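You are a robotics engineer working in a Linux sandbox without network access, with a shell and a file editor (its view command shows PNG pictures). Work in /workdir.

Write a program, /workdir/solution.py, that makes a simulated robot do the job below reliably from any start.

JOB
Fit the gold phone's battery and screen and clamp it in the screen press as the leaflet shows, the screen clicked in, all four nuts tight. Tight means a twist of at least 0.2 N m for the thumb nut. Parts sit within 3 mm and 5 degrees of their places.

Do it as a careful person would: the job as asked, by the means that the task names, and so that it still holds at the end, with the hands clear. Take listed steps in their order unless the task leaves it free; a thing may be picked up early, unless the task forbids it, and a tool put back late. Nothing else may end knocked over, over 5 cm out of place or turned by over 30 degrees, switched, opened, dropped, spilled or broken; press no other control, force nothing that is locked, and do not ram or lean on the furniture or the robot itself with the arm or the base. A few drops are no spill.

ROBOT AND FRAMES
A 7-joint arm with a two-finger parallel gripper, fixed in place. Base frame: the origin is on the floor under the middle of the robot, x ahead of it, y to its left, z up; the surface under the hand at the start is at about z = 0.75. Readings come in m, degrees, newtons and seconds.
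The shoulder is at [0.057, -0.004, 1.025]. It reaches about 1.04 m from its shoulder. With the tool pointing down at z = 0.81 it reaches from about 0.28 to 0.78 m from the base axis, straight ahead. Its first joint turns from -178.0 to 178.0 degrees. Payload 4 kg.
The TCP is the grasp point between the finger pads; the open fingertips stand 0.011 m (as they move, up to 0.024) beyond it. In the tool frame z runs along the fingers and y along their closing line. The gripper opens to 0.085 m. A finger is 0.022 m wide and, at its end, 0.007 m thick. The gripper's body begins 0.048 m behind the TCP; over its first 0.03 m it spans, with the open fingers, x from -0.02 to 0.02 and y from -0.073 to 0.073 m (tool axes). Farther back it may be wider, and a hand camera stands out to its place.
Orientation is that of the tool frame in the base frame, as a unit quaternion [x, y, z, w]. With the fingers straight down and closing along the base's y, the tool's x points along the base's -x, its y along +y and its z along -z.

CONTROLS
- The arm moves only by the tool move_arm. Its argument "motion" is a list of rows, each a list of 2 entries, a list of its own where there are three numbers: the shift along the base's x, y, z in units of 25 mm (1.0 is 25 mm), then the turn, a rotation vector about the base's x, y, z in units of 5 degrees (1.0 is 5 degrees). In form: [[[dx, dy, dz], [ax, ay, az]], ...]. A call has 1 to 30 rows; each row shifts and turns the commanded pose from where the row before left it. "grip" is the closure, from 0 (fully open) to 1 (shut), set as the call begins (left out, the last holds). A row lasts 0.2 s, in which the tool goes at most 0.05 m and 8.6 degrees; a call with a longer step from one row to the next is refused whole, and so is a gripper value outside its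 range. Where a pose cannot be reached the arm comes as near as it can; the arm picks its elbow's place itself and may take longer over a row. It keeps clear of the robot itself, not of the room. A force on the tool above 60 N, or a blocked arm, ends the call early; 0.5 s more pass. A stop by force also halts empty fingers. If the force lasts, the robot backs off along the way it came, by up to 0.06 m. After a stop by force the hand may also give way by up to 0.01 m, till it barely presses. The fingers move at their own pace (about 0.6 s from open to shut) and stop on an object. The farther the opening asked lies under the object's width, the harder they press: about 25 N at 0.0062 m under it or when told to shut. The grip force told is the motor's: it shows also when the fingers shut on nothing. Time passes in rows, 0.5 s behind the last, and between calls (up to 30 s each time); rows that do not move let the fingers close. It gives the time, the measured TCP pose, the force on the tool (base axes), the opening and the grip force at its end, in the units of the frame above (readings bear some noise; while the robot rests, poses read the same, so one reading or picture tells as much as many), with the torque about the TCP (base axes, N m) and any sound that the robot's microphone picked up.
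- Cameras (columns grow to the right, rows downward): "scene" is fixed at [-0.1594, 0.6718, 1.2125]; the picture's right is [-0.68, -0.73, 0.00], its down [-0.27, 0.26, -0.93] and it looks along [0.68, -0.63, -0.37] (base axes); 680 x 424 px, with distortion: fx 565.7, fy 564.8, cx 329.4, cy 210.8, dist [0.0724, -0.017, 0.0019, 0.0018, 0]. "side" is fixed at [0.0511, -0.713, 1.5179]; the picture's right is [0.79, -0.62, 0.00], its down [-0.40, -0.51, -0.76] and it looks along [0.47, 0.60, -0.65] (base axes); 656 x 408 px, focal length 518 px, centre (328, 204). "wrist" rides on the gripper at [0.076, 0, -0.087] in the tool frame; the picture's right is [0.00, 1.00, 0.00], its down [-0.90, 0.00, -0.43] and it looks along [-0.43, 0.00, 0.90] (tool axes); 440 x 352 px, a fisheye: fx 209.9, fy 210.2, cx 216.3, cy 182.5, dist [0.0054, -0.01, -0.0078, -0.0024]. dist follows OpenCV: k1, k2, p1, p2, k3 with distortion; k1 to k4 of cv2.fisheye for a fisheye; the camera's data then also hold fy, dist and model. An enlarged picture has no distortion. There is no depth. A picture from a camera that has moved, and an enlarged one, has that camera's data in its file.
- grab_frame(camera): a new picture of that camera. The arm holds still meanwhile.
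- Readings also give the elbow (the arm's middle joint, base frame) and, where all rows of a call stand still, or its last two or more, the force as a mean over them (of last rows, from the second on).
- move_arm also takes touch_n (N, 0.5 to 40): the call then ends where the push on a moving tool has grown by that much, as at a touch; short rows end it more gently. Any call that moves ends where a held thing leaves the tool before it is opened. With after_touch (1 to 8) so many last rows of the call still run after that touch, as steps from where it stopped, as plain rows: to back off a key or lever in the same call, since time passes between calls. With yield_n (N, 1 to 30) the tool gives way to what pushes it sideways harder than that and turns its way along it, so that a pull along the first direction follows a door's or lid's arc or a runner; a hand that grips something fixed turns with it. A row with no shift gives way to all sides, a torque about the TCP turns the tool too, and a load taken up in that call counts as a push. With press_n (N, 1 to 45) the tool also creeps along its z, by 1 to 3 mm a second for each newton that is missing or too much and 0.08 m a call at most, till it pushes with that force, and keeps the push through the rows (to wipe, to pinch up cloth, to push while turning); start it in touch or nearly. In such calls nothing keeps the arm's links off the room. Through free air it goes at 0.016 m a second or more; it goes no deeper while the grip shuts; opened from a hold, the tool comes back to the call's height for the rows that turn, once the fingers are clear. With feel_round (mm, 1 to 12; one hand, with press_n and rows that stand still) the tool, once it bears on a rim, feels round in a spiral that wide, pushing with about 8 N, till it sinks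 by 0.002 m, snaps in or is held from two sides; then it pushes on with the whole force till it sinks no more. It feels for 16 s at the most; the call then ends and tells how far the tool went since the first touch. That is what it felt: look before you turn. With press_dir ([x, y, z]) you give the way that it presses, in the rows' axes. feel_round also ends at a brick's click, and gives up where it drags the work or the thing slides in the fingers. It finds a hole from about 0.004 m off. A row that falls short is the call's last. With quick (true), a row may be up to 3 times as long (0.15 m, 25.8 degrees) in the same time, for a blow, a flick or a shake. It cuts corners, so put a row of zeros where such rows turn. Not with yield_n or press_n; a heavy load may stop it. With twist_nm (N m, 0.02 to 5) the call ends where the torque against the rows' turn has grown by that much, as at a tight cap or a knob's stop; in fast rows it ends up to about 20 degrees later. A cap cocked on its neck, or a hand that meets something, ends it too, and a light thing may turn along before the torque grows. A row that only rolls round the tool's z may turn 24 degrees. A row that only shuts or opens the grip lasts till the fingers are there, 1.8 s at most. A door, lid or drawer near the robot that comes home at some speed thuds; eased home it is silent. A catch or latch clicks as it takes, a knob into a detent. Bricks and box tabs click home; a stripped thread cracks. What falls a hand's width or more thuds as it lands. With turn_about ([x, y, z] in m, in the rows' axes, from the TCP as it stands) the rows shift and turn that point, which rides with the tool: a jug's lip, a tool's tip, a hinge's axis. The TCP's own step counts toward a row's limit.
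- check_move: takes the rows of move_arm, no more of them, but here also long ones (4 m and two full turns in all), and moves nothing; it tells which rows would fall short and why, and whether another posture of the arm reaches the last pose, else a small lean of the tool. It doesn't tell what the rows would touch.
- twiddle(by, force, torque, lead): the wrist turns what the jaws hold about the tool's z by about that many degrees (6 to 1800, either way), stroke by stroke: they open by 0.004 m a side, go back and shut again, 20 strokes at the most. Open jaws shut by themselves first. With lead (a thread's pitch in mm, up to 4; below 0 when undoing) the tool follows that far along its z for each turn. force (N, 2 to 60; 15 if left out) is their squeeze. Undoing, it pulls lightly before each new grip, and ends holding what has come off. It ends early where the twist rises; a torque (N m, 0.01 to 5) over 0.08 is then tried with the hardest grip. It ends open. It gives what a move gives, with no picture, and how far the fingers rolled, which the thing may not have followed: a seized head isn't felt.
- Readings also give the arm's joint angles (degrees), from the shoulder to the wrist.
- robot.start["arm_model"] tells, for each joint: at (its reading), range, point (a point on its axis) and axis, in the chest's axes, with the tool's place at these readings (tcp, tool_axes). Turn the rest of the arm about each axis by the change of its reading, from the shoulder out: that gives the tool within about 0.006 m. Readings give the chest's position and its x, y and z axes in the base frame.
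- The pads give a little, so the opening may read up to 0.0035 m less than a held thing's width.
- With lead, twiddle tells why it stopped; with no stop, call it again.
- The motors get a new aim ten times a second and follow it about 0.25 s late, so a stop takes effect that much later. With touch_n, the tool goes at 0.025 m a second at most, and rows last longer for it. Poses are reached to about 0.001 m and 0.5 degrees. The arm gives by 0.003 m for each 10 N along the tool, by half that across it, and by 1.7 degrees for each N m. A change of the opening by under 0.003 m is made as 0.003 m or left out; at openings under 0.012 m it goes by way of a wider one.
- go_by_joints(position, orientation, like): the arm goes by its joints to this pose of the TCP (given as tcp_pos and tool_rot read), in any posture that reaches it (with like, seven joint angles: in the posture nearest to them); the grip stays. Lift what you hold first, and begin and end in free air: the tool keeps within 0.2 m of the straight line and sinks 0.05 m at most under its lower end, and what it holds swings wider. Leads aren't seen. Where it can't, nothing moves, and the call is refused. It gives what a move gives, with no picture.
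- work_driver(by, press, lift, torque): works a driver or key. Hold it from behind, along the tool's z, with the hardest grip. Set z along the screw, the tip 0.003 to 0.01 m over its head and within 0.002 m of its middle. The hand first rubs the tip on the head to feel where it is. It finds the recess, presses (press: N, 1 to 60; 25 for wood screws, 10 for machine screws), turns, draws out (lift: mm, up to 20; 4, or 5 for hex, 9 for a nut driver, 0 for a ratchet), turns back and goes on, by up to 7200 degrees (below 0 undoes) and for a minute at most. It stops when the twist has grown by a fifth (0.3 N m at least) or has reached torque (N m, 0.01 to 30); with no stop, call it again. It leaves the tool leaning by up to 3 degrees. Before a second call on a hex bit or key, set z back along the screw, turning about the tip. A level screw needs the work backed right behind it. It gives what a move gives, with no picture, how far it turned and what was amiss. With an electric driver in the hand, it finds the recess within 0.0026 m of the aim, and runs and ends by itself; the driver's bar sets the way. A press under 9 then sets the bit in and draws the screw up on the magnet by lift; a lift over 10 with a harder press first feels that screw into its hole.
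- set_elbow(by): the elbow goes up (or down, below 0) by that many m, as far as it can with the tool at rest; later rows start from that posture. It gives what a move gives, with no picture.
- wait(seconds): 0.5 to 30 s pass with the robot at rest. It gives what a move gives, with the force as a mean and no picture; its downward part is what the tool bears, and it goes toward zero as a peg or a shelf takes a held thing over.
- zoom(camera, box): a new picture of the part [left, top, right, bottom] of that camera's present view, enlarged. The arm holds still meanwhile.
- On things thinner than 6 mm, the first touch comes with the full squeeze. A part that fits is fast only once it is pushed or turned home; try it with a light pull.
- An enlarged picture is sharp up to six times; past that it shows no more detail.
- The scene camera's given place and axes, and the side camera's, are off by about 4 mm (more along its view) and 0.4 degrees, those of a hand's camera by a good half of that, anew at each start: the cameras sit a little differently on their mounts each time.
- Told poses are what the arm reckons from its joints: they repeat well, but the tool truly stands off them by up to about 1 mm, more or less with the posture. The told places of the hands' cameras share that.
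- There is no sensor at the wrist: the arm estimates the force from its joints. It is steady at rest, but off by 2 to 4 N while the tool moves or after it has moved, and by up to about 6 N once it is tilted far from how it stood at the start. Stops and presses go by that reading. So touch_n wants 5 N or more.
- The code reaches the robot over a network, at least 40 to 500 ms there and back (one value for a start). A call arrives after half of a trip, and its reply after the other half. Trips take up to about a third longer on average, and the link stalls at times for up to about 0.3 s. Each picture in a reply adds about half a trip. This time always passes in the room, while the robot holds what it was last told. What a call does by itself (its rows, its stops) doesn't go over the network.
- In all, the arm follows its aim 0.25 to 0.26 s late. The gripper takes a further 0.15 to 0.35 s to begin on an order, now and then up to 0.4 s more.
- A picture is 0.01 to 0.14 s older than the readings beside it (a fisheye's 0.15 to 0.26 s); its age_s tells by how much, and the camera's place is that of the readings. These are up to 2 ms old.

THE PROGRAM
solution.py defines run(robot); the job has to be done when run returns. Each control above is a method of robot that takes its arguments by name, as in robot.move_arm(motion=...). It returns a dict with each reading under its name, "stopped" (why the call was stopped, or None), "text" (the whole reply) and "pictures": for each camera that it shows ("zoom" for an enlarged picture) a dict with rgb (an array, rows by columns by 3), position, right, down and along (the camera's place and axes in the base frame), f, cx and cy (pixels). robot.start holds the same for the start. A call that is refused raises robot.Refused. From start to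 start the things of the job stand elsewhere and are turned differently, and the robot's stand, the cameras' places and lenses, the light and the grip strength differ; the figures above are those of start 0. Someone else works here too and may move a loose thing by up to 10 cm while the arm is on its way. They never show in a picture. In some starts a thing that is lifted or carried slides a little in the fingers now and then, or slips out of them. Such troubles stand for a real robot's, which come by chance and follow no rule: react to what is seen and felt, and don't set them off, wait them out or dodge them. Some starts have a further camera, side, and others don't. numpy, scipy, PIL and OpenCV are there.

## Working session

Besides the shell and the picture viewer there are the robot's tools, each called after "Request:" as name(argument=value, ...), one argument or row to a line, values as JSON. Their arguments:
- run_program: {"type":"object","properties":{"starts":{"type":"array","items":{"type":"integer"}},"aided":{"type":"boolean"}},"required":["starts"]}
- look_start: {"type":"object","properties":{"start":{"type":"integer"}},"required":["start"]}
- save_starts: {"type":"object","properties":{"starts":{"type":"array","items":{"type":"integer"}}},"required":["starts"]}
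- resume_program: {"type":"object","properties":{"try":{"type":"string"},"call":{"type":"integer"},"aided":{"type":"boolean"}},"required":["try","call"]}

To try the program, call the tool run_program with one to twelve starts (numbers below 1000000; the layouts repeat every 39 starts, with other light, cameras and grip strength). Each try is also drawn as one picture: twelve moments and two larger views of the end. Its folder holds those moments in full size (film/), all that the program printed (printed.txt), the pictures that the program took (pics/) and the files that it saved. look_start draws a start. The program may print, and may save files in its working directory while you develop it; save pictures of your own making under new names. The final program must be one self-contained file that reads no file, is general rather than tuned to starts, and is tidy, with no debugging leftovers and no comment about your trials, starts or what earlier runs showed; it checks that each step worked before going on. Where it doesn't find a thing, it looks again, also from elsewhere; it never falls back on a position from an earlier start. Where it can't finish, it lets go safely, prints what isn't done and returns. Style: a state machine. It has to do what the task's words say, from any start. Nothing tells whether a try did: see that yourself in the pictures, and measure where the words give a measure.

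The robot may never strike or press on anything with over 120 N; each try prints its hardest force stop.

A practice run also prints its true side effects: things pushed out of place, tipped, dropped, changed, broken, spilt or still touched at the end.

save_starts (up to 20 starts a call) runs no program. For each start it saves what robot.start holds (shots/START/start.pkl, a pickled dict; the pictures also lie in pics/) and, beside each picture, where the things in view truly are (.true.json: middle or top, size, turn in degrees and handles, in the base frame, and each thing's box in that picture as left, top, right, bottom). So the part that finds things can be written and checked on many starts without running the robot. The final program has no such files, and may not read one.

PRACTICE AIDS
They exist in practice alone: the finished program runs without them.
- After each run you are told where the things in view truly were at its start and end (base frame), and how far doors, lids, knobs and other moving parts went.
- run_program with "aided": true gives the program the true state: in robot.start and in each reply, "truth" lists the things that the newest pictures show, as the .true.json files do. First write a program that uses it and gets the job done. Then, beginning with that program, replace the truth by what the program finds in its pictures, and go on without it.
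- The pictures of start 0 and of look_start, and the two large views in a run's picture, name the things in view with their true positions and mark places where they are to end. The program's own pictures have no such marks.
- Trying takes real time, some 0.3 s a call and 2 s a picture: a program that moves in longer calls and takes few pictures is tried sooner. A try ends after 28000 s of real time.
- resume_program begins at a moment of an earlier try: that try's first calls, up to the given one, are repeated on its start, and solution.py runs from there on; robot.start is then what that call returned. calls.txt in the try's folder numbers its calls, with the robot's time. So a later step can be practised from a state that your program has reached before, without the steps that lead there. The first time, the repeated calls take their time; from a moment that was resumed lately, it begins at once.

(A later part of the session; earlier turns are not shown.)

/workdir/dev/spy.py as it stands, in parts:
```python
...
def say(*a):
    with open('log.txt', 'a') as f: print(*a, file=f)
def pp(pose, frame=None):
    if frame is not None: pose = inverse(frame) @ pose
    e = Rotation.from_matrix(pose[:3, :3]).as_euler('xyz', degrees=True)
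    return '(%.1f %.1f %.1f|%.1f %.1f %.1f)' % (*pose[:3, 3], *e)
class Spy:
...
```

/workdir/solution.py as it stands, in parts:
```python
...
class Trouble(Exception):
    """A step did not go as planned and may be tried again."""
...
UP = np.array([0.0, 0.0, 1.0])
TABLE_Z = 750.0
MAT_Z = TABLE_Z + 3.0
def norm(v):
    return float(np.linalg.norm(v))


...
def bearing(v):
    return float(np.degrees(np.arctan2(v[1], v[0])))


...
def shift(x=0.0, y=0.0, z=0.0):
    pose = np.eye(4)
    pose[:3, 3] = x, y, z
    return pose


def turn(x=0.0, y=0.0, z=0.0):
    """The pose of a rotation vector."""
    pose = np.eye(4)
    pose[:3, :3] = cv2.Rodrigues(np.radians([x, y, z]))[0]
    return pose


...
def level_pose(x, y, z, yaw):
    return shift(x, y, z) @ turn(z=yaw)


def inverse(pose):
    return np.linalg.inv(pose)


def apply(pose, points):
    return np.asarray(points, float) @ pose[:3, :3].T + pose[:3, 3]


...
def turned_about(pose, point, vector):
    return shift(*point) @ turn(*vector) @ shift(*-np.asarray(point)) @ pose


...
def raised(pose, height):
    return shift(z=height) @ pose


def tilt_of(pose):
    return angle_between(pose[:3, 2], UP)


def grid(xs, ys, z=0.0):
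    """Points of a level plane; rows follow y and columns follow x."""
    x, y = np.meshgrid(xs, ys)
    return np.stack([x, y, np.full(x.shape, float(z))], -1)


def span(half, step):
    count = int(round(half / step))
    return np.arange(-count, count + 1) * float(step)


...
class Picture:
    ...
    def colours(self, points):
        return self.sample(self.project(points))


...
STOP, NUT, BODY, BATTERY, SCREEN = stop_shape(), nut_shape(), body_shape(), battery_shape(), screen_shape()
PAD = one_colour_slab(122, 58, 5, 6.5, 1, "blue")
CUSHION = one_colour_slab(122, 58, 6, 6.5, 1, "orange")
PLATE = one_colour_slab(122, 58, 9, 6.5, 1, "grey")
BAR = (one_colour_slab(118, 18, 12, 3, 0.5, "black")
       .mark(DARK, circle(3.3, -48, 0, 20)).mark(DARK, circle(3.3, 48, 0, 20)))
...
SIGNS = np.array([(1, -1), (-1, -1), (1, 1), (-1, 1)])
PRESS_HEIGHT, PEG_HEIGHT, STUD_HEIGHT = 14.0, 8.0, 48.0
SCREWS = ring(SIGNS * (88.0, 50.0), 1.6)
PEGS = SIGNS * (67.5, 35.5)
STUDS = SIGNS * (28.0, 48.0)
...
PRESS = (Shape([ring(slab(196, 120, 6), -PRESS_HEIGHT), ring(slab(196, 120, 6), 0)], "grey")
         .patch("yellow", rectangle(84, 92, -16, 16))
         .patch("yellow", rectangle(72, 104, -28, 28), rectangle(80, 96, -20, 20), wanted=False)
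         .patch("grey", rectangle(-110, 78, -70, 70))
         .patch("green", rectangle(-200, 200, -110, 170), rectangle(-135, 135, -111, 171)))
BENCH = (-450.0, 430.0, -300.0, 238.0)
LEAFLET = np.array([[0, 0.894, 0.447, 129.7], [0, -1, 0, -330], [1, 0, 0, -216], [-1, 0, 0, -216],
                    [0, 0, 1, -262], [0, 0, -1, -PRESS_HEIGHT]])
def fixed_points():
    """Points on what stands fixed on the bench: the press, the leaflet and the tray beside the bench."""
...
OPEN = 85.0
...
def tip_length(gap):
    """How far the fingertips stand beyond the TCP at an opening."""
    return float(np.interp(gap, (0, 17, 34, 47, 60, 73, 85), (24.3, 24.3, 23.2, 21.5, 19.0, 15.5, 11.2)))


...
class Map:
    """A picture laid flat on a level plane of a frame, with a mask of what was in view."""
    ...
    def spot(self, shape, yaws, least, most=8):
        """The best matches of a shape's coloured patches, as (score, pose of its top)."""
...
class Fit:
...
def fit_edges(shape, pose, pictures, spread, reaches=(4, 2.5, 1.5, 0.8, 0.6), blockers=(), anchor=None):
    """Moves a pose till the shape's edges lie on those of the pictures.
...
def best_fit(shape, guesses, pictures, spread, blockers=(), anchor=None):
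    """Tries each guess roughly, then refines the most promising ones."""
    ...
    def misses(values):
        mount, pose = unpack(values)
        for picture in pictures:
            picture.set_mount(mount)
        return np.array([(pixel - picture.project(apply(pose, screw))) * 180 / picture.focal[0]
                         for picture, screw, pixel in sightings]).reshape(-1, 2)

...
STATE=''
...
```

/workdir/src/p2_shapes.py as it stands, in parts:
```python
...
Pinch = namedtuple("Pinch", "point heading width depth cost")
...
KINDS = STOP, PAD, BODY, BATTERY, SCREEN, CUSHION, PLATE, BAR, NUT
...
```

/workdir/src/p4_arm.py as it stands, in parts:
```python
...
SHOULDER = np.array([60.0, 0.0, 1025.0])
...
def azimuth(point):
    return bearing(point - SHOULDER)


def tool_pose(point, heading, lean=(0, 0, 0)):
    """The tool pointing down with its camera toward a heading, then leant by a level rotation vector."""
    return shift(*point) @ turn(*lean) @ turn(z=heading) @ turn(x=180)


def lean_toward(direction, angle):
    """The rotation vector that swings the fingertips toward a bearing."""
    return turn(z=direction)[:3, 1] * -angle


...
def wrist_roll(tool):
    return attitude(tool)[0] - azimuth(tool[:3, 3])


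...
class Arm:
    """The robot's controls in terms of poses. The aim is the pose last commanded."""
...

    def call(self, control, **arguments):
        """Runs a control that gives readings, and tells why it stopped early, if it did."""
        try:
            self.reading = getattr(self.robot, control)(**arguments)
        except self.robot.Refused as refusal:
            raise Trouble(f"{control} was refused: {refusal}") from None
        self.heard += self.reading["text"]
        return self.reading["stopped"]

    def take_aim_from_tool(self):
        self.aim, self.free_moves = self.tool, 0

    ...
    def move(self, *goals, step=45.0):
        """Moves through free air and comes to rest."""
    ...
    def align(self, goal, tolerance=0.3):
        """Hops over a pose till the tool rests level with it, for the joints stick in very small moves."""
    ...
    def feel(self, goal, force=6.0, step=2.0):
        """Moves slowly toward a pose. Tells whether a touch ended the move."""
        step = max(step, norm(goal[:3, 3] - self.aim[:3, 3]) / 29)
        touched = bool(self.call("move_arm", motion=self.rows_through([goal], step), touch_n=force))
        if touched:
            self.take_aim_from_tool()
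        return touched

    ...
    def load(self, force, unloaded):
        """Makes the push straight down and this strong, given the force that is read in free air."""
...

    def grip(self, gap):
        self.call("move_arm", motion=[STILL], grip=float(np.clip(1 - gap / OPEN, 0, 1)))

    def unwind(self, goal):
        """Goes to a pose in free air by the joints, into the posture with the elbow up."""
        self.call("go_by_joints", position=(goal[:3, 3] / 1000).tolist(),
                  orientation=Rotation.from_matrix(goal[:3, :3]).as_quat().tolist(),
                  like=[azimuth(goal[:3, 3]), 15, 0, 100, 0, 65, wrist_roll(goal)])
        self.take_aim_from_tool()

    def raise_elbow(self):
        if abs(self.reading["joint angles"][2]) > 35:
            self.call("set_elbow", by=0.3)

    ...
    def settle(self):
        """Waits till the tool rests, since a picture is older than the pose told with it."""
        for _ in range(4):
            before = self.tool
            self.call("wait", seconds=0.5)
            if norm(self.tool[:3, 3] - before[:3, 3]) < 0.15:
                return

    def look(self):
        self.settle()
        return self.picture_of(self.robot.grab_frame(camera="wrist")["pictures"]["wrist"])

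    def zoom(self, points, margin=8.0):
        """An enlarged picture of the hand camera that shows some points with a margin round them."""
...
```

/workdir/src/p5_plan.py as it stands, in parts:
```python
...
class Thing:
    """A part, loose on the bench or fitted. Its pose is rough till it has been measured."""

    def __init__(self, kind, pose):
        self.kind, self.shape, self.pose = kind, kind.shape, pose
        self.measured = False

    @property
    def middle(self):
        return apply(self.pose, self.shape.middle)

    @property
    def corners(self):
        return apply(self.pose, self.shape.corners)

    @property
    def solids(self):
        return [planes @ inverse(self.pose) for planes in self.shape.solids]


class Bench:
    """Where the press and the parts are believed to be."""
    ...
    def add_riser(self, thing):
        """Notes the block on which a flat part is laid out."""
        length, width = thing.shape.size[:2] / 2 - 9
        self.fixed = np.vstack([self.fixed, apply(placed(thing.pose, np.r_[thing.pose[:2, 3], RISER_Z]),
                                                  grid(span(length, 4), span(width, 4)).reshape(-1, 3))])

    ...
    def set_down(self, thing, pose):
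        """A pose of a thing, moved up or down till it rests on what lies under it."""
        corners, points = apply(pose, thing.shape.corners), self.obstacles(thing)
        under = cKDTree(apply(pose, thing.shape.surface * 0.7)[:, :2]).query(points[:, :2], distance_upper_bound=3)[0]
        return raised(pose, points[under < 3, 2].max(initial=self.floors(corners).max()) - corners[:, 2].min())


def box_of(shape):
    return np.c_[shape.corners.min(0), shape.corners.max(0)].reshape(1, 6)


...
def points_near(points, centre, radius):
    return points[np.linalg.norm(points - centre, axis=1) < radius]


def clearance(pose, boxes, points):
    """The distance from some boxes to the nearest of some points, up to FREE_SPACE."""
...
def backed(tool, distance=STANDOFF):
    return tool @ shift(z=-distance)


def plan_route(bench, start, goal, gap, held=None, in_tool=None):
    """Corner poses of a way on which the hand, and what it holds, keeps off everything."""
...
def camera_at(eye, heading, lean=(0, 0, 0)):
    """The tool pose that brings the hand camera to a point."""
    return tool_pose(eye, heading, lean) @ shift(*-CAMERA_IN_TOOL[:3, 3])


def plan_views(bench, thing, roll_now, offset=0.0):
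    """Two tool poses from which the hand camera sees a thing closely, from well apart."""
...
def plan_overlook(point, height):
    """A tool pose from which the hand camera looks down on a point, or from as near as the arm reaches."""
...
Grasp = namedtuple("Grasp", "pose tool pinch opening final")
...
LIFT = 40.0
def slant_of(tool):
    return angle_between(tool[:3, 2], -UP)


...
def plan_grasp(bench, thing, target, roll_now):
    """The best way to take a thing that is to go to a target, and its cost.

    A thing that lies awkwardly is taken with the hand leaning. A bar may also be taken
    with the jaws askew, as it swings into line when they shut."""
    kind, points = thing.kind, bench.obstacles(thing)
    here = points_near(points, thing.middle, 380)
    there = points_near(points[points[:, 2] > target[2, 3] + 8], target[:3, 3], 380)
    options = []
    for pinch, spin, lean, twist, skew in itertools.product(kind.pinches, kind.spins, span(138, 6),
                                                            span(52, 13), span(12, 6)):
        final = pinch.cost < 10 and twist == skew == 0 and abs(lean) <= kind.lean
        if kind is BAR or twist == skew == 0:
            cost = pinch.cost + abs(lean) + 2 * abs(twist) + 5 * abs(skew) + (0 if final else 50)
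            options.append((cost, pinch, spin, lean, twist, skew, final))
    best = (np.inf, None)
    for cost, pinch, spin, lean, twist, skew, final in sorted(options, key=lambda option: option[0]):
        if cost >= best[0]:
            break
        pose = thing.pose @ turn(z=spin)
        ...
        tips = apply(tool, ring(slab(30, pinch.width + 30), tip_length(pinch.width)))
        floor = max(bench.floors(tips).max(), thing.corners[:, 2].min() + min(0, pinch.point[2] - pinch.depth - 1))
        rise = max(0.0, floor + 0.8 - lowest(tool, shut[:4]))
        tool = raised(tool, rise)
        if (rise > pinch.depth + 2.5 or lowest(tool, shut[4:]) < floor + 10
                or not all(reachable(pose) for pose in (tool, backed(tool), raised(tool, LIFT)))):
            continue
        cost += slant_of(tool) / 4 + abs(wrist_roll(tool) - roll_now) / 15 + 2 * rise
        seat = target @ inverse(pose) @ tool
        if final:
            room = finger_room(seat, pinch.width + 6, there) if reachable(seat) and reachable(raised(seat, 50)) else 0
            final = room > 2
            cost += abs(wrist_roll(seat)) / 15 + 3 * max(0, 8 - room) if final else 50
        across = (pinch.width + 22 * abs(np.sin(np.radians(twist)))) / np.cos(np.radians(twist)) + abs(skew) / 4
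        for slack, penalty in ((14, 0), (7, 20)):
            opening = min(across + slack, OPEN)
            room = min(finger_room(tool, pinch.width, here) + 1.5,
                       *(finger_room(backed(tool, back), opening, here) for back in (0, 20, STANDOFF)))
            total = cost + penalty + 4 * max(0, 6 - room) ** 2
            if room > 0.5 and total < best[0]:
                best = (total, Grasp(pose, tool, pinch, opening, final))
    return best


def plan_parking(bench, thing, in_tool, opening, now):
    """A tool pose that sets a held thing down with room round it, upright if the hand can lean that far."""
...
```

```bash
cd /workdir && cat >> src/p5_plan.py <<'E'


# ---------------------------------------------------------------- knowing the parts

SURE, LIKELY = 0.7, 0.5  # shares of a shape's edges that agree with the pictures


def spot_things(bench, pictures, kind):
    """Where things of a kind seem to lie on the bench, as (score, thing)."""
    shape = kind.shape
    blockers = [LEAFLET @ inverse(bench.press)]
    blockers += [planes for thing in bench.fitted if thing.kind is kind for planes in thing.solids]
    foot = TABLE_Z if kind in (STOP, BAR, NUT) else RISER_Z
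    plane = raised(bench.press, foot + min(shape.height, 16) - bench.press[2, 3])
    yaws = (0,) if kind in (STOP, NUT) else range(0, 360, 6) if len(shape.patches) > 2 else range(-90, 90, 6)
    return [(score, Thing(kind, raised(pose, foot - pose[2, 3])))
            for score, pose in Map(pictures, plane, BENCH, blockers).spot(shape, yaws, 0.04)]


def find_pose(bench, thing, pictures):
    """Fits a thing to close pictures: first upright where it is believed to be, then lying in any way."""
    kind, shape, blockers = thing.kind, thing.shape, bench.blockers(thing)
    centred = shift(*-shape.middle)
    level = level_pose(*thing.middle, bearing(thing.pose[:3, 0]))
    spread = (10, 10, 6, 8, 8, 20)
    guesses = [thing.pose] + [bench.set_down(thing, level @ turn(z=yaw) @ centred) for yaw in kind.yaws]
    fit = best_fit(shape, guesses, pictures, spread, blockers)
    sunk = apply(fit.pose, shape.corners)[:, 2].min() < TABLE_Z - 2
    if fit.support < SURE or sunk:
        slopes = [turn(x, y) for x in span(30, 15) for y in span(24, 12)] if len(kind.yaws) == 1 else []
        guesses = [bench.set_down(thing, level @ turn(z=yaw) @ rest @ centred)
                   for rest in kind.rests[1:] + slopes for yaw in kind.yaws]
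        other = best_fit(shape, guesses, pictures, spread, blockers)
        fit = other if other.support > fit.support - 0.2 * sunk else fit
    return fit


def levelled(bench, pose):
    """Takes the noise out of the pose of a thing that lies flat on a known level."""
    if tilt_of(pose) > 3:
        return pose
    level = min((TABLE_Z, MAT_Z, RISER_Z, bench.press[2, 3]), key=lambda z: abs(z + 0.4 - pose[2, 3]))
    return level_pose(*pose[:2, 3], level if abs(level + 0.4 - pose[2, 3]) < 1.5 else pose[2, 3], bearing(pose[:3, 0]))


def find_in_hand(thing, in_tool, picture):
    """The pose of a held thing in the tool, which may have slid between the pads. None if it is not seen."""
    shape, expected = thing.shape, picture.tool @ in_tool
    closing = np.abs(in_tool[1, :3])
    guesses = [picture.tool @ shift(z=slide) @ in_tool for slide in (0, 5)]
    fit = best_fit(shape, guesses, [picture], np.r_[4 - 3.9 * closing, 0.2 + 4 * closing], anchor=expected)
    change = inverse(expected) @ fit.pose
    if change[2, 3] > -1.5 and tilt_of(change) < 1.5:
        fit = fit_edges(shape, expected, [picture], (*(4 - 3.9 * closing[:2]), 0.02, 0.02, 0.02, 0.2))
    return inverse(picture.tool) @ fit.pose if fit.support > LIKELY else None
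E
cat > src/p6_job.py <<'E'


# ---------------------------------------------------------------- the job

TIGHT = 0.3  # N m, with a margin over the 0.2 that is asked
PITCH = 1.0
BAR_TOP = 41.0
MOST_TROUBLES_IN_STEP, MOST_TROUBLES = 10, 40

# What to do, with what, and where on the press. The battery and the screen are placed on the phone's body.
Step = namedtuple("Step", "action kind place")
STEPS = (
    *(Step("fit", STOP, level_pose(*peg, 0, bearing(-sign) - 45) @ shift(8, 8)) for peg, sign in zip(PEGS, SIGNS)),
    Step("fit", PAD, shift()),
    Step("fit", BODY, shift(z=5)),
    Step("fit", BATTERY, shift(-8, 6.3, 2)),
    Step("fit", SCREEN, shift(z=8)),
    Step("click in", SCREEN, shift(z=7.2)),
    Step("fit", CUSHION, shift(z=14.2)),
    Step("fit", PLATE, shift(z=20)),
    *(Step("fit", BAR, level_pose(x, 0, 29, 90)) for x in STUDS[:2, 0]),
    *(Step(action, NUT, shift(*stud, z)) for stud in STUDS for action, z in (("fit", 45.5), ("run down", 44.8))),
    Step("tighten", NUT, shift()),
)


class Job:
    """A state machine. Each state is a method that returns the next one; a Trouble leads to recovery."""

    def __init__(self, robot):
        self.arm = Arm(robot)
        self.steps = list(STEPS)
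        self.bench = self.press = None
        self.thing = self.grasp = self.in_tool = None
        self.unloaded = self.arm.force
        self.troubles, self.step_troubles, self.surveys, self.insertions = 0, 0, 0, 0
        self.misses = []

    def run(self):
        state = self.find_press
        while state:
            try:
                state = state()
            except Trouble as trouble:
                print(f"Trouble: {trouble}")
                self.troubles += 1
                self.step_troubles += 1
                hopeless = self.troubles > MOST_TROUBLES or self.step_troubles > MOST_TROUBLES_IN_STEP
                state = self.give_up if hopeless else self.recover

    # Helpers

    def fitted(self, kind):
        return [thing for thing in self.bench.fitted if thing.kind is kind]

    @property
    def target(self):
        """Where the present step's part belongs. A nut is turned so that the wrist has room to screw it on."""
        _, kind, place = self.steps[0]
        pose = (self.fitted(BODY)[0].pose if kind in (BATTERY, SCREEN) else self.bench.press) @ place
        return level_pose(*pose[:3, 3], azimuth(pose[:3, 3]) + 115) if kind is NUT else pose

    def go(self, goal):
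        held = self.thing if self.in_tool is not None else None
        self.arm.move(*plan_route(self.bench, self.arm.aim, goal, self.arm.gap, held, self.in_tool))

    def withdraw(self):
        """Backs the open fingers off a part and rises over the studs."""
        clear = backed(self.arm.aim, 25)
        self.arm.move(clear, raised(clear, max(self.bench.press[2, 3] + STUD_HEIGHT + 42 - clear[2, 3], 10)), step=20)

    def measure(self, thing):
        """Finds a thing's pose from two close views."""
        self.arm.grip(OPEN)
        self.arm.raise_elbow()
        pictures = []
        for view in plan_views(self.bench, thing, wrist_roll(self.arm.aim), 17 * self.step_troubles):
            self.go(view)
            pictures.append(self.arm.zoom(thing.corners, 12 if thing.measured else 20))
        fit = find_pose(self.bench, thing, pictures)
        if fit.support < LIKELY or fit.in_view < 0.3:
            raise Trouble(f"the {thing.kind.name} is not seen where it was expected")
        thing.pose, thing.measured = levelled(self.bench, fit.pose), True

    def check_hold(self):
        if not self.arm.holds:
            raise Trouble(f"the {self.thing.kind.name} is not in the fingers")

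    def step_done(self):
        self.steps.pop(0)
        self.step_troubles, self.thing = 0, None
        return self.choose

    # States that find things

    def find_press(self):
        """Finds the press roughly, by its label between the two mats, and takes the bench top as grey."""
        arm, aside = self.arm, (0, -30, 30, -60, 60)[self.troubles % 5]
        arm.grip(OPEN)
        arm.unwind(turned_about(tool_pose((450, 0, 1060), 0, lean_toward(0, 22)), SHOULDER, UP * aside))
        wide = arm.look()
        area = Map([wide], level_pose(0, 0, TABLE_Z + PRESS_HEIGHT, aside), (200, 1000, -600, 600), step=3.0)
        fits = []
        for score, pose in area.spot(PRESS, range(0, 360, 6), 0.05, 4):
            picture = arm.zoom(apply(pose, PRESS.corners), 20)
            guesses = [turned_about(pose, apply(pose, (88, 0, 0)), UP * yaw) for yaw in span(8, 4)]
            fit = best_fit(PRESS, guesses, [picture], (10, 10, 0.05, 0.02, 0.02, 10))
            fits.append((fit.support + score, fit.pose))
        if not fits:
            raise Trouble("the press is not in sight")
        self.press = max(fits, key=lambda fit: fit[0])[1]
        self.press = level_pose(*self.press[:2, 3], TABLE_Z + PRESS_HEIGHT, bearing(self.press[:3, 0]))
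        bench_top = wide.colours(apply(self.press, grid(span(90, 3), span(45, 3) + 120, -PRESS_HEIGHT)))
        arm.gain = arm.gain * 128 / np.median(bench_top, axis=(0, 1))
        return self.calibrate

    def calibrate(self):
        """Measures the press exactly, and with it how the hand camera sits on its mount."""
        arm, centre = self.arm, self.press[:3, 3]
        outward, pictures = azimuth(centre), []
        for roll, direction, lean, offset in ((100, 0, 0, 40), (90, 0, 25, 0), (0, 90, 25, 0),
                                              (-90, 90, 25, 0), (-100, 0, 0, 40), (-90, -90, 25, 80)):
            arm.move(camera_at(centre + UP * 230, outward + roll, lean_toward(outward + direction, lean)) @ shift(offset))
            pictures.append(arm.zoom(apply(self.press, SCREWS), 18))
        mount, press, agreeing = calibrate(pictures, self.press)
        if agreeing < 12:
            arm.gain = np.ones(3, np.float32)
            raise Trouble("the press's screws were not found")
        arm.mount, self.bench = mount, Bench(press)
        return self.survey

    def survey(self):
        """Looks over the whole bench, each time from other places, for the parts that are still needed."""
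        bench, pictures = self.bench, []
        self.arm.grip(OPEN)
        aside = turn(z=137 * self.surveys)[:3, 0] * min(self.surveys, 1) * 35
        for x, y in ((0, -10), (-270, -110), (-270, 110), (0, 150), (270, 110), (270, -110)):
            self.go(plan_overlook(apply(bench.press, aside + (x, y, 0)), 270))
            pictures.append(self.arm.look())
        known, bench.loose = bench.loose, []
        for kind in KINDS:
            needed = sum(step.action == "fit" and step.kind is kind for step in self.steps)
            spotted = spot_things(bench, pictures, kind) if needed else []
            spotted.sort(key=lambda spot: -spot[0] * 0.7 ** self.misses_at(spot[1]))
            for _, thing in spotted[:needed]:
                same = [old for old in known if old.kind is kind and old.measured and norm(old.middle - thing.middle) < 9]
                bench.loose.append(same[0] if same else thing)
                if not self.surveys and thing.pose[2, 3] > MAT_Z:
                    bench.add_riser(thing)
        self.surveys += 1
        return self.choose

    def misses_at(self, thing):
        return sum(kind is thing.kind and norm(middle - thing.middle) < 25 for kind, middle in self.misses)

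    def choose(self):
        """Takes up the leaflet's next step."""
        if not self.steps:
            return self.finish
        action, kind, _ = self.steps[0]
        if action != "fit":
            return {"click in": self.click_in, "run down": self.run_down, "tighten": self.tighten}[action]
        things = [thing for thing in self.bench.loose if thing.kind is kind]
        if not things:
            raise Trouble(f"no {kind.name} is in sight")
        self.thing = min(things, key=lambda thing: (self.misses_at(thing), norm(thing.middle - self.target[:3, 3])))
        return self.locate

    def locate(self):
        """Measures the chosen part, and the small parts that lie close to it."""
        thing = self.thing
        for other in self.bench.loose:
            apart = clearance(thing.pose, box_of(thing.shape) + (-15, 15) * 3, other.middle[None]) + 15
            if other is not thing and other.kind is STOP and not other.measured and apart < 40:
                self.measure(other)
        self.measure(thing)
        return self.plan

    # States that move a part

    def plan(self):
        """Chooses the grasp. If a neighbour leaves no room for the fingers, that is moved aside first."""
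        roll = wrist_roll(self.arm.aim)
        self.grasp = plan_grasp(self.bench, self.thing, self.target, roll)[1]
        if self.grasp is None:
            neighbours = [other for other in self.bench.loose if other is not self.thing
                          and clearance(self.thing.pose, box_of(self.thing.shape), apply(other.pose, other.shape.surface)) < 15]
            if not neighbours:
                raise Trouble(f"the {self.thing.kind.name} cannot be grasped where it lies")
            self.thing = neighbours[self.step_troubles % len(neighbours)]
            self.measure(self.thing)
            self.grasp = plan_grasp(self.bench, self.thing, None, roll)[1]
            if self.grasp is None:
                raise Trouble("two parts lie too close together to be grasped")
        return self.pick

    def pick(self):
        arm, thing, grasp = self.arm, self.thing, self.grasp
        arm.grip(grasp.opening)
        self.go(backed(grasp.tool))
        fit = fit_edges(thing.shape, thing.pose, [arm.zoom(thing.corners)], (2, 2, 0.3, 0.5, 0.5, 3),
                        blockers=self.bench.blockers(thing))
        if fit.support < 0.4 or norm(fit.pose[:3, 3] - thing.pose[:3, 3]) > 3:
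            raise Trouble(f"the {thing.kind.name} no longer lies where it was measured")
        if arm.feel(grasp.tool, 8, 5):
            if norm(arm.tool[:3, 3] - grasp.tool[:3, 3]) > 3.5:
                raise Trouble(f"the fingers met something on their way to the {thing.kind.name}")
            arm.move(raised(arm.aim, 1 + tip_length(grasp.pinch.width) - tip_length(grasp.opening)))
        arm.settle()
        miss = inverse(arm.tool) @ grasp.tool
        arm.grip(grasp.pinch.width - thing.kind.squeeze)
        self.check_hold()
        self.in_tool = shift(miss[0, 3], 0, miss[2, 3]) @ inverse(grasp.tool) @ grasp.pose
        self.insertions = 0
        arm.move(raised(arm.aim, LIFT), step=15)
        self.check_hold()
        return self.carry if grasp.final and abs(arm.gap - grasp.pinch.width) < 4 else self.park

    def park(self):
        """Puts the held part down where it can be taken well."""
        arm, thing = self.arm, self.thing
        seen = find_in_hand(thing, self.in_tool, arm.zoom(apply(arm.tool @ self.in_tool, thing.shape.corners)))
        self.in_tool = self.in_tool if seen is None else seen
        opening = self.grasp.pinch.width + 12
        tool = plan_parking(self.bench, thing, self.in_tool, opening, arm.aim)
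        self.go(raised(tool, LIFT))
        arm.feel(raised(tool, 10), 7, 5) or arm.feel(raised(tool, -12), 6, 1.5)
        self.check_hold()
        thing.pose, thing.measured, self.in_tool = tool @ self.in_tool, False, None
        arm.grip(opening)
        self.withdraw()
        return self.locate if thing.kind is self.steps[0].kind else self.choose

    def carry(self):
        """Brings the part over its place and sees how it sits in the fingers."""
        arm, thing = self.arm, self.thing
        height = self.bench.press[2, 3] + (30 if thing.kind is STOP else STUD_HEIGHT + 14) - self.target[2, 3]
        self.go(raised(self.target @ inverse(self.in_tool), height))
        self.check_hold()
        seen = find_in_hand(thing, self.in_tool, arm.zoom(apply(arm.tool @ self.in_tool, thing.shape.corners)))
        if seen is None or slant_of(self.target @ inverse(seen)) > thing.kind.lean + 12:
            raise Trouble(f"the {thing.kind.name} sits badly in the fingers")
        self.in_tool = seen
        return self.insert

    def insert(self):
        """Lowers the part till it bears, feeling for the peg or the stud if it stays high."""
        arm, kind = self.arm, self.thing.kind
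        seat = self.target @ inverse(self.in_tool)
        arm.align(raised(seat, self.bench.press[2, 3] + kind.entry + 5 - self.target[2, 3]))
        self.unloaded = arm.force
        arm.feel(raised(seat, -6), 6, 1.5)
        if kind in (STOP, BAR, NUT) and arm.tool[2, 3] - seat[2, 3] > (1.2 if kind is NUT else 2.5):
            arm.press(18, feel_round=3, press_dir=[0, 0, -1])
            arm.load(2, self.unloaded)
        self.check_hold()
        if arm.tool[2, 3] - seat[2, 3] > 4:
            return self.try_again
        return self.start_thread if kind is NUT else self.release

    def try_again(self):
        self.insertions += 1
        self.arm.move(raised(self.arm.aim, 25), step=10)
        if self.insertions > 2:
            raise Trouble(f"the {self.thing.kind.name} does not go into its place")
        return self.carry

    def start_thread(self):
        """Gives a nut its first turn, and tries with a light pull whether the thread has caught."""
        arm = self.arm
        arm.load(5, self.unloaded)
        arm.screw((arm.tool @ self.in_tool)[:3, 3], 240, PITCH)
        arm.load(0, self.unloaded)
        if not arm.feel(raised(arm.aim, 8), 6, 0.7):
            return self.try_again
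        arm.load(0, self.unloaded)
        return self.release

    def release(self):
        self.thing.pose, self.thing.measured, self.in_tool = self.target, True, None
        self.arm.grip(self.grasp.pinch.width + 6)
        self.withdraw()
        return self.verify

    def verify(self):
        """Sees whether the part lies in its place. If not, it is taken up again."""
        thing = self.thing
        self.measure(thing)
        off = inverse(self.target) @ thing.pose
        turned = 0 if thing.kind is NUT else abs(bearing(off[:3, 0]))
        if norm(off[:2, 3]) > 2.3 or abs(off[2, 3]) > 2.3 or tilt_of(off) > 4 or turned > 4.5:
            raise Trouble(f"the {thing.kind.name} does not lie in its place")
        thing.pose = level_pose(*thing.pose[:2, 3], self.target[2, 3], bearing(thing.pose[:3, 0]))
        self.bench.loose.remove(thing)
        self.bench.fitted.append(thing)
        return self.step_done()

    # States that work on fitted parts

    def click_in(self):
        """Presses the middle of the screen, harder and harder, till it is heard to snap home."""
        arm = self.arm
        touch = tool_pose(apply(self.target, (0, 0, SCREEN.shape.height + 1 + tip_length(24))),
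                          bearing(-self.bench.press[:3, 1]))
        arm.grip(24)
        self.go(raised(touch, 45))
        arm.move(raised(touch, 5), step=15)
        arm.settle()
        self.unloaded = arm.force
        arm.feel(raised(touch, -8), 6, 1.0)
        for force in range(8, 30, 4):
            if "snap" not in arm.heard:
                arm.load(force, self.unloaded)
        arm.load(1, self.unloaded)
        self.withdraw()
        if "snap" not in arm.heard:
            raise Trouble("the screen did not click in")
        return self.step_done()

    def turn_nut(self, nut, degrees):
        """Turns a nut on its stud. Tells whether it has become tight."""
        arm = self.arm
        tool = tool_pose(nut.pose[:3, 3] + UP * (5 + tip_length(26)), azimuth(nut.middle) + 70)
        arm.grip(38)
        arm.raise_elbow()
        self.go(raised(tool, 35))
        arm.align(raised(tool, 18), 0.4)
        if arm.feel(tool, 8, 4):
            raise Trouble("the fingers met something on their way to a nut")
        stopped = arm.call("twiddle", by=degrees, lead=PITCH, torque=TIGHT, force=20) or ""
        arm.take_aim_from_tool()
        nut.pose = raised(nut.pose, max(arm.tool[2, 3] - tool[2, 3], self.bench.press[2, 3] + BAR_TOP - nut.pose[2, 3]))
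        self.withdraw()
        if "nothing" in stopped:
            raise Trouble("a nut is not on its stud")
        return "torque asked for" in stopped

    def run_down(self):
        """Spins the newest nut down to just short of the bar."""
        nut = self.fitted(NUT)[-1]
        nut.pose = self.target
        self.turn_nut(nut, 1080)
        return self.step_done()

    def tighten(self):
        """Tightens the nuts crosswise, a little at a time, till all four hold in two rounds running."""
        nuts = [self.fitted(NUT)[index] for index in (0, 3, 1, 2)]
        tight_in_a_row = 0
        for nut in nuts * 8:
            tight_in_a_row = tight_in_a_row + 1 if self.turn_nut(nut, 280) else 0
            if tight_in_a_row == 7:
                return self.step_done()
        raise Trouble("the nuts do not become tight")

    # States that end the job or save it

    def recover(self):
        """Gets the hand free and empty, and looks at the bench anew."""
        arm = self.arm
        arm.take_aim_from_tool()
        if self.bench is None:
            return self.find_press
        if self.in_tool is not None and arm.holds:
            return self.park
        if self.thing:
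            self.thing.measured = False
            self.misses.append((self.thing.kind, self.thing.middle))
        self.thing = self.in_tool = None
        self.withdraw()
        return self.survey

    def finish(self):
        self.arm.move(tool_pose(SHOULDER + (380, 0, 0), 0))
        print("The phone is assembled and clamped, and all four nuts are tight.")

    def give_up(self):
        """Sets down what is held, clears the bench and tells what is left."""
        arm = self.arm
        try:
            arm.take_aim_from_tool()
            if arm.holds:
                arm.feel(raised(arm.aim, TABLE_Z + 20 - arm.aim[2, 3]), 6, 3)
                arm.grip(arm.gap + 8)
            arm.move(raised(backed(arm.aim, 25), 20), raised(backed(arm.aim, 25), 100), step=20)
        except Trouble as trouble:
            print(f"Trouble: {trouble}")
        print("Not done: " + ", ".join(f"{step.action} {step.kind.name}" for step in self.steps))


def run(robot):
    Job(robot).run()
E
python - <<'E'
s=open('/workdir/src/p4_arm.py').read()
s=s.replace('''    def call(self, control''','''    @property
    def holds(self):
        return self.gap > 5 and self.reading["gripper_force"] > 2.5

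    def call(self, control''')
s=s.replace('''    def grip(self, gap):''','''    def screw(self, point, degrees, pitch):
        """Turns clockwise about the upright axis through a point, following a thread."""
        self.call("move_arm", motion=[[[0, 0, -pitch * 8 / 360 / 25], [0, 0, -8 / 5]]] * round(degrees / 8),
                  turn_about=((point - self.tool[:3, 3]) / 1000).tolist())
        self.settle()
        self.take_aim_from_tool()

    def grip(self, gap):''')
open('/workdir/src/p4_arm.py','w').write(s)
s=open('/workdir/src/p5_plan.py').read()
s=s.replace("    there = points_near(points[points[:, 2] > target[2, 3] + 8], target[:3, 3], 380)\n","")
s=s.replace("final = pinch.cost < 10 and twist","final = target is not None and pinch.cost < 10 and twist")
s=s.replace('''        seat = target @ inverse(pose) @ tool
        if final:
''','''        if final:
            seat, there = target @ inverse(pose) @ tool, points[points[:, 2] > target[2, 3] + 8]
''')
s=s.replace("best = (total, Grasp(pose, tool, pinch, opening, final))","in_line = turned_about(pose, apply(pose, pinch.point), pose[:3, 2] * twist)\n                best = (total, Grasp(in_line, tool, pinch, opening, final))")
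open('/workdir/src/p5_plan.py','w').write(s)
E
cat > dev/hooks.py <<'E'
_Job = Job
def _kind_of(shape): return ([k for k, v in globals().items() if isinstance(v, Kind) and v.shape is shape and k.isupper()] or ['PRESS'])[0]
def _keep(tag, pics, **k):
    J = CUR[0]
    with open('fits.pkl', 'ab') as o:
        b = J.bench
        pickle.dump(dict(tag=tag, n=J.arm.robot.n, pics=[(p.meta, p.gap) for p in pics], mount=J.arm.mount, gain=J.arm.gain, press=b and b.press, truth=J.arm.robot.truth,
                         loose=b and [(_kind_of(t.shape), t.pose) for t in b.loose], fitted=b and [(_kind_of(t.shape), t.pose) for t in b.fitted], **k), o)
CUR = [None]
def _P(): return CUR[0].bench.press
_fp = find_pose
def find_pose(bench, thing, pictures):
    t = time.process_time(); f = _fp(bench, thing, pictures)
    _keep('pose', pictures, kind=_kind_of(thing.shape), prior=thing.pose, pose=f.pose, support=f.support, in_view=f.in_view, state=CUR[0].now)
    say('  POSE', thing.kind.name, 'prior', pp(thing.pose, _P()), '->', pp(f.pose, _P()), '%.2f %.2f %.1fs' % (f.support, f.in_view, time.process_time() - t)); return f
_fh = find_in_hand
def find_in_hand(thing, in_tool, picture, *a):
    r = _fh(thing, in_tool, picture, *a)
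    _keep('hand', [picture], kind=_kind_of(thing.shape), in_tool=in_tool, seen=r, state=CUR[0].now)
    say('  HAND', thing.kind.name, None if r is None else pp(r, in_tool)); return r
_st = spot_things
def spot_things(bench, pictures, kind):
    r = _st(bench, pictures, kind)
    if kind is NUT: _keep('survey', pictures)
    say('  SPOT', kind.name, ' '.join('%.2f@%.0f,%.0f' % (s, *apply(inverse(_P()), t.middle)[:2]) for s, t in r[:6])); return r
_pg = plan_grasp
def plan_grasp(bench, thing, target, roll):
    r = _pg(bench, thing, target, roll); g = r if r is None or isinstance(r, Grasp) else r[1]
    say('  GRASP', g and (pp(g.tool @ turn(x=180), g.pose), g.pinch, g.opening, g.final)); return r
_cal = calibrate
def calibrate(pictures, press):
    r = _cal(pictures, press); _keep('cal', pictures, guess=press, result=r); say('  CAL', pp(r[0]), pp(r[1]), 'guess', pp(press, r[1]), r[2]); CUR[0].arm.robot.frame = r[1]; return r
def _dump(J, name):
    b = J.bench
    if b is None: return
    T = lambda t: (_kind_of(t.shape), t.pose, t.measured, t is J.thing)
    with open('states.pkl', 'ab') as o:
        pickle.dump(dict(n=J.arm.robot.n, state=name, mount=J.arm.mount, gain=J.arm.gain, press=b.press, risers=b.fixed[len(fixed_points()):].astype('f4'), loose=[T(t) for t in b.loose], fitted=[T(t) for t in b.fitted],
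                         left=len(J.steps), grasp=J.grasp and (*J.grasp[:2], tuple(J.grasp[2]), *J.grasp[3:]), in_tool=J.in_tool, surveys=J.surveys, unloaded=J.unloaded), o)
def _load(J, S):
    J.arm.mount, J.arm.gain = S['mount'], S['gain']; b = J.bench = Bench(S['press']); J.arm.robot.frame = b.press
    b.fixed = np.vstack([b.fixed, S['risers']])
    for lst, key in ((b.loose, 'loose'), (b.fitted, 'fitted')):
        for k, pose, m, cur in S[key]:
            t = Thing(globals()[k], pose); t.measured = m; lst.append(t)
            if cur: J.thing = t
    J.steps = list(STEPS[len(STEPS) - S['left']:]); J.in_tool = S['in_tool']; J.surveys = S['surveys']; J.unloaded = S['unloaded']
    if S['grasp']: g = S['grasp']; J.grasp = Grasp(*g[:2], Pinch(*g[2]), *g[3:])
def _wrap(name):
    f = getattr(Job, name)
    def g(self):
        self.now = name; _dump(self, name)
        say('==', name, self.steps and f'{self.steps[0].action} {self.steps[0].kind.name} [{len(STEPS) - len(self.steps)}]', f'after #{self.arm.robot.n}')
        if name == 'insert': say('  SEAT', pp(self.target @ inverse(self.in_tool) @ turn(x=180), _P()))
        try:
            r = BEFORE(self, name)
            return r() if r else f(self)
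        except Trouble as e:
            say('!! TROUBLE in', name, e); raise
    setattr(Job, name, g)
STATES = 'find_press calibrate survey locate plan pick park carry insert try_again start_thread release verify click_in run_down tighten recover finish give_up rake'.split()
for _n in STATES:
    if hasattr(Job, _n): _wrap(_n)
def BEFORE(J, name): return None
def run(robot):
    spy = Spy(robot); J = CUR[0] = Job(spy); spy.bias = J.arm.bias
    if STATE:
        S = pickle.loads(bytes.fromhex(STATE)); _load(J, S); first = getattr(J, S['state']); real = J.find_press
        J.find_press = first
    try: J.run()
    except SystemExit: pass
    except Exception:
        say(traceback.format_exc()); print(traceback.format_exc()[-600:])
    say('END cpu', time.process_time())
E
cat > dev/mk.sh <<'E'
#!/bin/bash
# usage: mk.sh [extra script] [run call] : dev build (logging hooks); with run+call: loads the job state saved at that call
cd /workdir; (cat src/p[1-6]*.py dev/spy.py; if [ -n "$2" ]; then python - <<X
import pickle
o=open('runs/$2/states.pkl','rb')
while True:
    S=pickle.load(o)
    if S['n']==$3: break
print("STATE='%s'"%pickle.dumps(S).hex())
X
else echo "STATE=''"; fi; cat dev/hooks.py $1) > solution.py; python -m py_compile solution.py
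E
cat > dev/x_survey.py <<'E'
def BEFORE(J, name):
    if name == 'locate': raise SystemExit
E
dev/mk.sh
```

```text
(no output)
```

Request:
run_program(
  starts=[0,6,12],
  aided=true,
)

```text
start 0: the program ran to its end; ended at 1242 s after 872 calls; force stops 0; side effects: none; picture: runs/015_start0/film.png
truly, at the start (base frame, m): corner stop middle [0.489, 0.321, 0.765], turned 130.0 degrees; corner stop middle [0.417, -0.015, 0.762], turned 16.0 degrees; corner stop middle [0.683, 0.056, 0.762], turned -142.0 degrees; corner stop middle [0.475, 0.016, 0.762], turned -90.0 degrees; silicone pad middle [0.506, 0.185, 0.763], turned -90.0 degrees; phone body middle [0.594, 0.185, 0.765], turned -90.0 degrees; slim battery middle [0.676, 0.185, 0.763], turned -90.0 degrees; rubber cushion middle [0.522, -0.23, 0.764], turned -90.0 degrees; pressure plate middle [0.61, -0.23, 0.765], turned -90.0 degrees; clamp bar middle [0.406, -0.353, 0.759], turned -134.0 degrees; clamp bar middle [0.712, -0.385, 0.758], turned -129.0 degrees; phone screen middle [0.436, -0.23, 0.762], turned -90.0 degrees; thumb nut middle [0.579, 0.341, 0.758], turned -51.0 degrees; thumb nut middle [0.476, -0.074, 0.758], turned 59.0 degrees; thumb nut middle [0.379, 0.318, 0.758], turned 15.0 degrees; thumb nut middle [0.65, 0.256, 0.761], turned 176.0 degrees
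truly, at the end (base frame, m): corner stop middle [0.555, -0.084, 0.776], turned 0.0 degrees; corner stop middle [0.555, 0.035, 0.776], turned -90.0 degrees; corner stop middle [0.611, 0.035, 0.776], turned -180.0 degrees; corner stop middle [0.611, -0.084, 0.776], turned 89.0 degrees; silicone pad middle [0.584, -0.024, 0.766], turned -90.0 degrees; phone body middle [0.584, -0.025, 0.773], turned -90.0 degrees; slim battery middle [0.576, -0.033, 0.773], turned -90.0 degrees; rubber cushion middle [0.522, -0.23, 0.764], turned -90.0 degrees; pressure plate middle [0.61, -0.23, 0.765], turned -90.0 degrees; clamp bar middle [0.406, -0.353, 0.759], turned -134.0 degrees; clamp bar middle [0.712, -0.385, 0.758], turned -129.0 degrees; phone screen middle [0.436, -0.23, 0.762], turned -90.0 degrees; thumb nut middle [0.579, 0.341, 0.758], turned -51.0 degrees; thumb nut middle [0.476, -0.074, 0.758], turned 59.0 degrees; thumb nut middle [0.379, 0.318, 0.758], turned 15.0 degrees; thumb nut middle [0.65, 0.256, 0.761], turned 176.0 degrees
Trouble: the silicone pad does not lie in its place
Trouble: a move was stopped: stopped in row 2: the held thing left the tool; the commanded pose is now the measured one
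Trouble: the silicone pad is not in the fingers
Trouble: the battery does not lie in its place
Trouble: the battery cannot be grasped where it lies
Trouble: the battery is not seen where it was expected
Trouble: the battery is not seen where it was expected
Trouble: the battery is not seen where it was expected
Trouble: the battery is not seen where it was expected
Trouble: the battery is not seen where it was expected
Trouble: the battery no longer lies where it was measured
Trouble: the battery is not seen where it was expected
Trouble: the battery is not seen where it was expected
Trouble: the battery is not seen where it was expected
Not done: fit battery, fit screen, click in screen, fit cushion, fit pressure plate, fit clamp bar, fit clamp bar, fit thumb nut, run down thumb nut, fit thumb nut, run down thumb nut, fit thumb nut, run down thumb nut, fit thumb nut, run down thumb nut, tighten thumb nut

start 6: the program ran to its end; ended at 901 s after 616 calls; force stops 0; side effects: none; picture: runs/015_start6/film.png
truly, at the start (base frame, m): corner stop middle [0.51, 0.065, 0.762], turned 142.0 degrees; corner stop middle [0.808, 0.325, 0.765], turned 80.0 degrees; corner stop middle [0.732, 0.298, 0.765], turned -12.0 degrees; corner stop middle [0.544, -0.013, 0.762], turned 64.0 degrees; silicone pad middle [0.606, 0.185, 0.763], turned -90.0 degrees; phone body middle [0.694, 0.185, 0.765], turned -90.0 degrees; slim battery middle [0.776, 0.185, 0.763], turned -90.0 degrees; rubber cushion middle [0.615, -0.232, 0.764], turned -91.0 degrees; pressure plate middle [0.703, -0.233, 0.765], turned -91.0 degrees; clamp bar middle [0.534, -0.343, 0.759], turned 68.0 degrees; clamp bar middle [0.784, -0.361, 0.759], turned 142.0 degrees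; phone screen middle [0.529, -0.231, 0.762], turned -91.0 degrees; thumb nut middle [0.468, 0.286, 0.758], turned 73.0 degrees; thumb nut middle [0.769, 0.096, 0.761], turned -38.0 degrees; thumb nut middle [0.562, 0.061, 0.758], turned -24.0 degrees; thumb nut middle [0.54, 0.131, 0.761], turned -157.0 degrees
truly, at the end (base frame, m): corner stop middle [0.711, -0.084, 0.776], turned 90.0 degrees; corner stop middle [0.655, -0.084, 0.776], turned 0.0 degrees; corner stop middle [0.655, 0.035, 0.776], turned -92.0 degrees; corner stop middle [0.711, 0.035, 0.776], turned -178.0 degrees; silicone pad middle [0.683, -0.025, 0.766], turned -90.0 degrees; phone body middle [0.694, 0.185, 0.765], turned -90.0 degrees; slim battery middle [0.776, 0.185, 0.763], turned -90.0 degrees; rubber cushion middle [0.615, -0.232, 0.764], turned -91.0 degrees; pressure plate middle [0.703, -0.233, 0.765], turned -91.0 degrees; clamp bar middle [0.534, -0.343, 0.759], turned 68.0 degrees; clamp bar middle [0.784, -0.361, 0.759], turned 142.0 degrees; phone screen middle [0.529, -0.231, 0.762], turned -91.0 degrees; thumb nut middle [0.468, 0.286, 0.758], turned 73.0 degrees; thumb nut middle [0.769, 0.096, 0.761], turned -38.0 degrees; thumb nut middle [0.562, 0.061, 0.758], turned -24.0 degrees; thumb nut middle [0.54, 0.131, 0.761], turned -157.0 degrees
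Trouble: the silicone pad does not lie in its place
Trouble: a move was stopped: stopped in row 3: the held thing left the tool; the commanded pose is now the measured one
Trouble: a move was stopped: stopped in row 4: the held thing left the tool; the commanded pose is now the measured one
Trouble: a move was stopped: stopped in row 3: the held thing left the tool; the commanded pose is now the measured one
Trouble: a move was stopped: stopped in row 4: the held thing left the tool; the commanded pose is now the measured one
Trouble: a move was stopped: stopped in row 3: the held thing left the tool; the commanded pose is now the measured one
Trouble: a move was stopped: stopped in row 4: the held thing left the tool; the commanded pose is now the measured one
Trouble: the silicone pad is not seen where it was expected
Trouble: the silicone pad is not seen where it was expected
Trouble: the silicone pad is not seen where it was expected
Trouble: the silicone pad is not seen where it was expected
Not done: fit silicone pad, fit phone body, fit battery, fit screen, click in screen, fit cushion, fit pressure plate, fit clamp bar, fit clamp bar, fit thumb nut, run down thumb nut, fit thumb nut, run down thumb nut, fit thumb nut, run down thumb nut, fit thumb nut, run down thumb nut, tighten thumb nut

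start 12: the program ran to its end; ended at 1421 s after 815 calls; force stops 0; side effects: none; picture: runs/015_start12/film.png
truly, at the start (base frame, m): corner stop middle [0.67, 0.084, 0.765], turned -173.0 degrees; corner stop middle [0.54, -0.15, 0.762], turned 30.0 degrees; corner stop middle [0.426, 0.089, 0.762], turned -57.0 degrees; corner stop middle [0.501, -0.288, 0.762], turned 147.0 degrees; silicone pad middle [0.556, -0.015, 0.763], turned -90.0 degrees; phone body middle [0.644, -0.015, 0.765], turned -90.0 degrees; slim battery middle [0.726, -0.015, 0.763], turned -90.0 degrees; rubber cushion middle [0.566, -0.434, 0.764], turned -89.0 degrees; pressure plate middle [0.654, -0.433, 0.765], turned -89.0 degrees; clamp bar middle [0.59, -0.577, 0.759], turned 151.0 degrees; clamp bar middle [0.719, -0.604, 0.758], turned 149.0 degrees; phone screen middle [0.48, -0.436, 0.762], turned -89.0 degrees; thumb nut middle [0.438, -0.206, 0.758], turned 19.0 degrees; thumb nut middle [0.725, 0.136, 0.758], turned 6.0 degrees; thumb nut middle [0.706, -0.102, 0.759], turned 112.0 degrees; thumb nut middle [0.485, 0.134, 0.761], turned -22.0 degrees
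truly, at the end (base frame, m): corner stop middle [0.605, -0.165, 0.776], turned -90.0 degrees; corner stop middle [0.661, -0.165, 0.776], turned 180.0 degrees; corner stop middle [0.606, -0.285, 0.776], turned -1.0 degrees; corner stop middle [0.661, -0.285, 0.776], turned 91.0 degrees; silicone pad middle [0.634, -0.225, 0.766], turned -90.0 degrees; phone body middle [0.633, -0.226, 0.773], turned -90.0 degrees; slim battery middle [0.626, -0.234, 0.773], turned -90.0 degrees; rubber cushion middle [0.566, -0.434, 0.764], turned -89.0 degrees; pressure plate middle [0.654, -0.433, 0.765], turned -89.0 degrees; clamp bar middle [0.59, -0.577, 0.759], turned 151.0 degrees; clamp bar middle [0.719, -0.604, 0.758], turned 149.0 degrees; phone screen middle [0.48, -0.436, 0.762], turned -89.0 degrees; thumb nut middle [0.438, -0.206, 0.758], turned 19.0 degrees; thumb nut middle [0.725, 0.136, 0.758], turned 6.0 degrees; thumb nut middle [0.706, -0.102, 0.759], turned 112.0 degrees; thumb nut middle [0.485, 0.134, 0.761], turned -22.0 degrees
Trouble: the phone body is not seen where it was expected
Trouble: a move was stopped: stopped in row 3: the held thing left the tool; the commanded pose is now the measured one
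Trouble: the battery does not lie in its place
Trouble: the battery is not in the fingers
Trouble: the battery is not seen where it was expected
Trouble: the battery is not seen where it was expected
Trouble: the battery is not seen where it was expected
Trouble: the battery is not seen where it was expected
Trouble: the battery is not seen where it was expected
Trouble: the battery is not seen where it was expected
Trouble: the battery cannot be grasped where it lies
Trouble: the battery is not seen where it was expected
Not done: fit battery, fit screen, click in screen, fit cushion, fit pressure plate, fit clamp bar, fit clamp bar, fit thumb nut, run down thumb nut, fit thumb nut, run down thumb nut, fit thumb nut, run down thumb nut, fit thumb nut, run down thumb nut, tighten thumb nut
```

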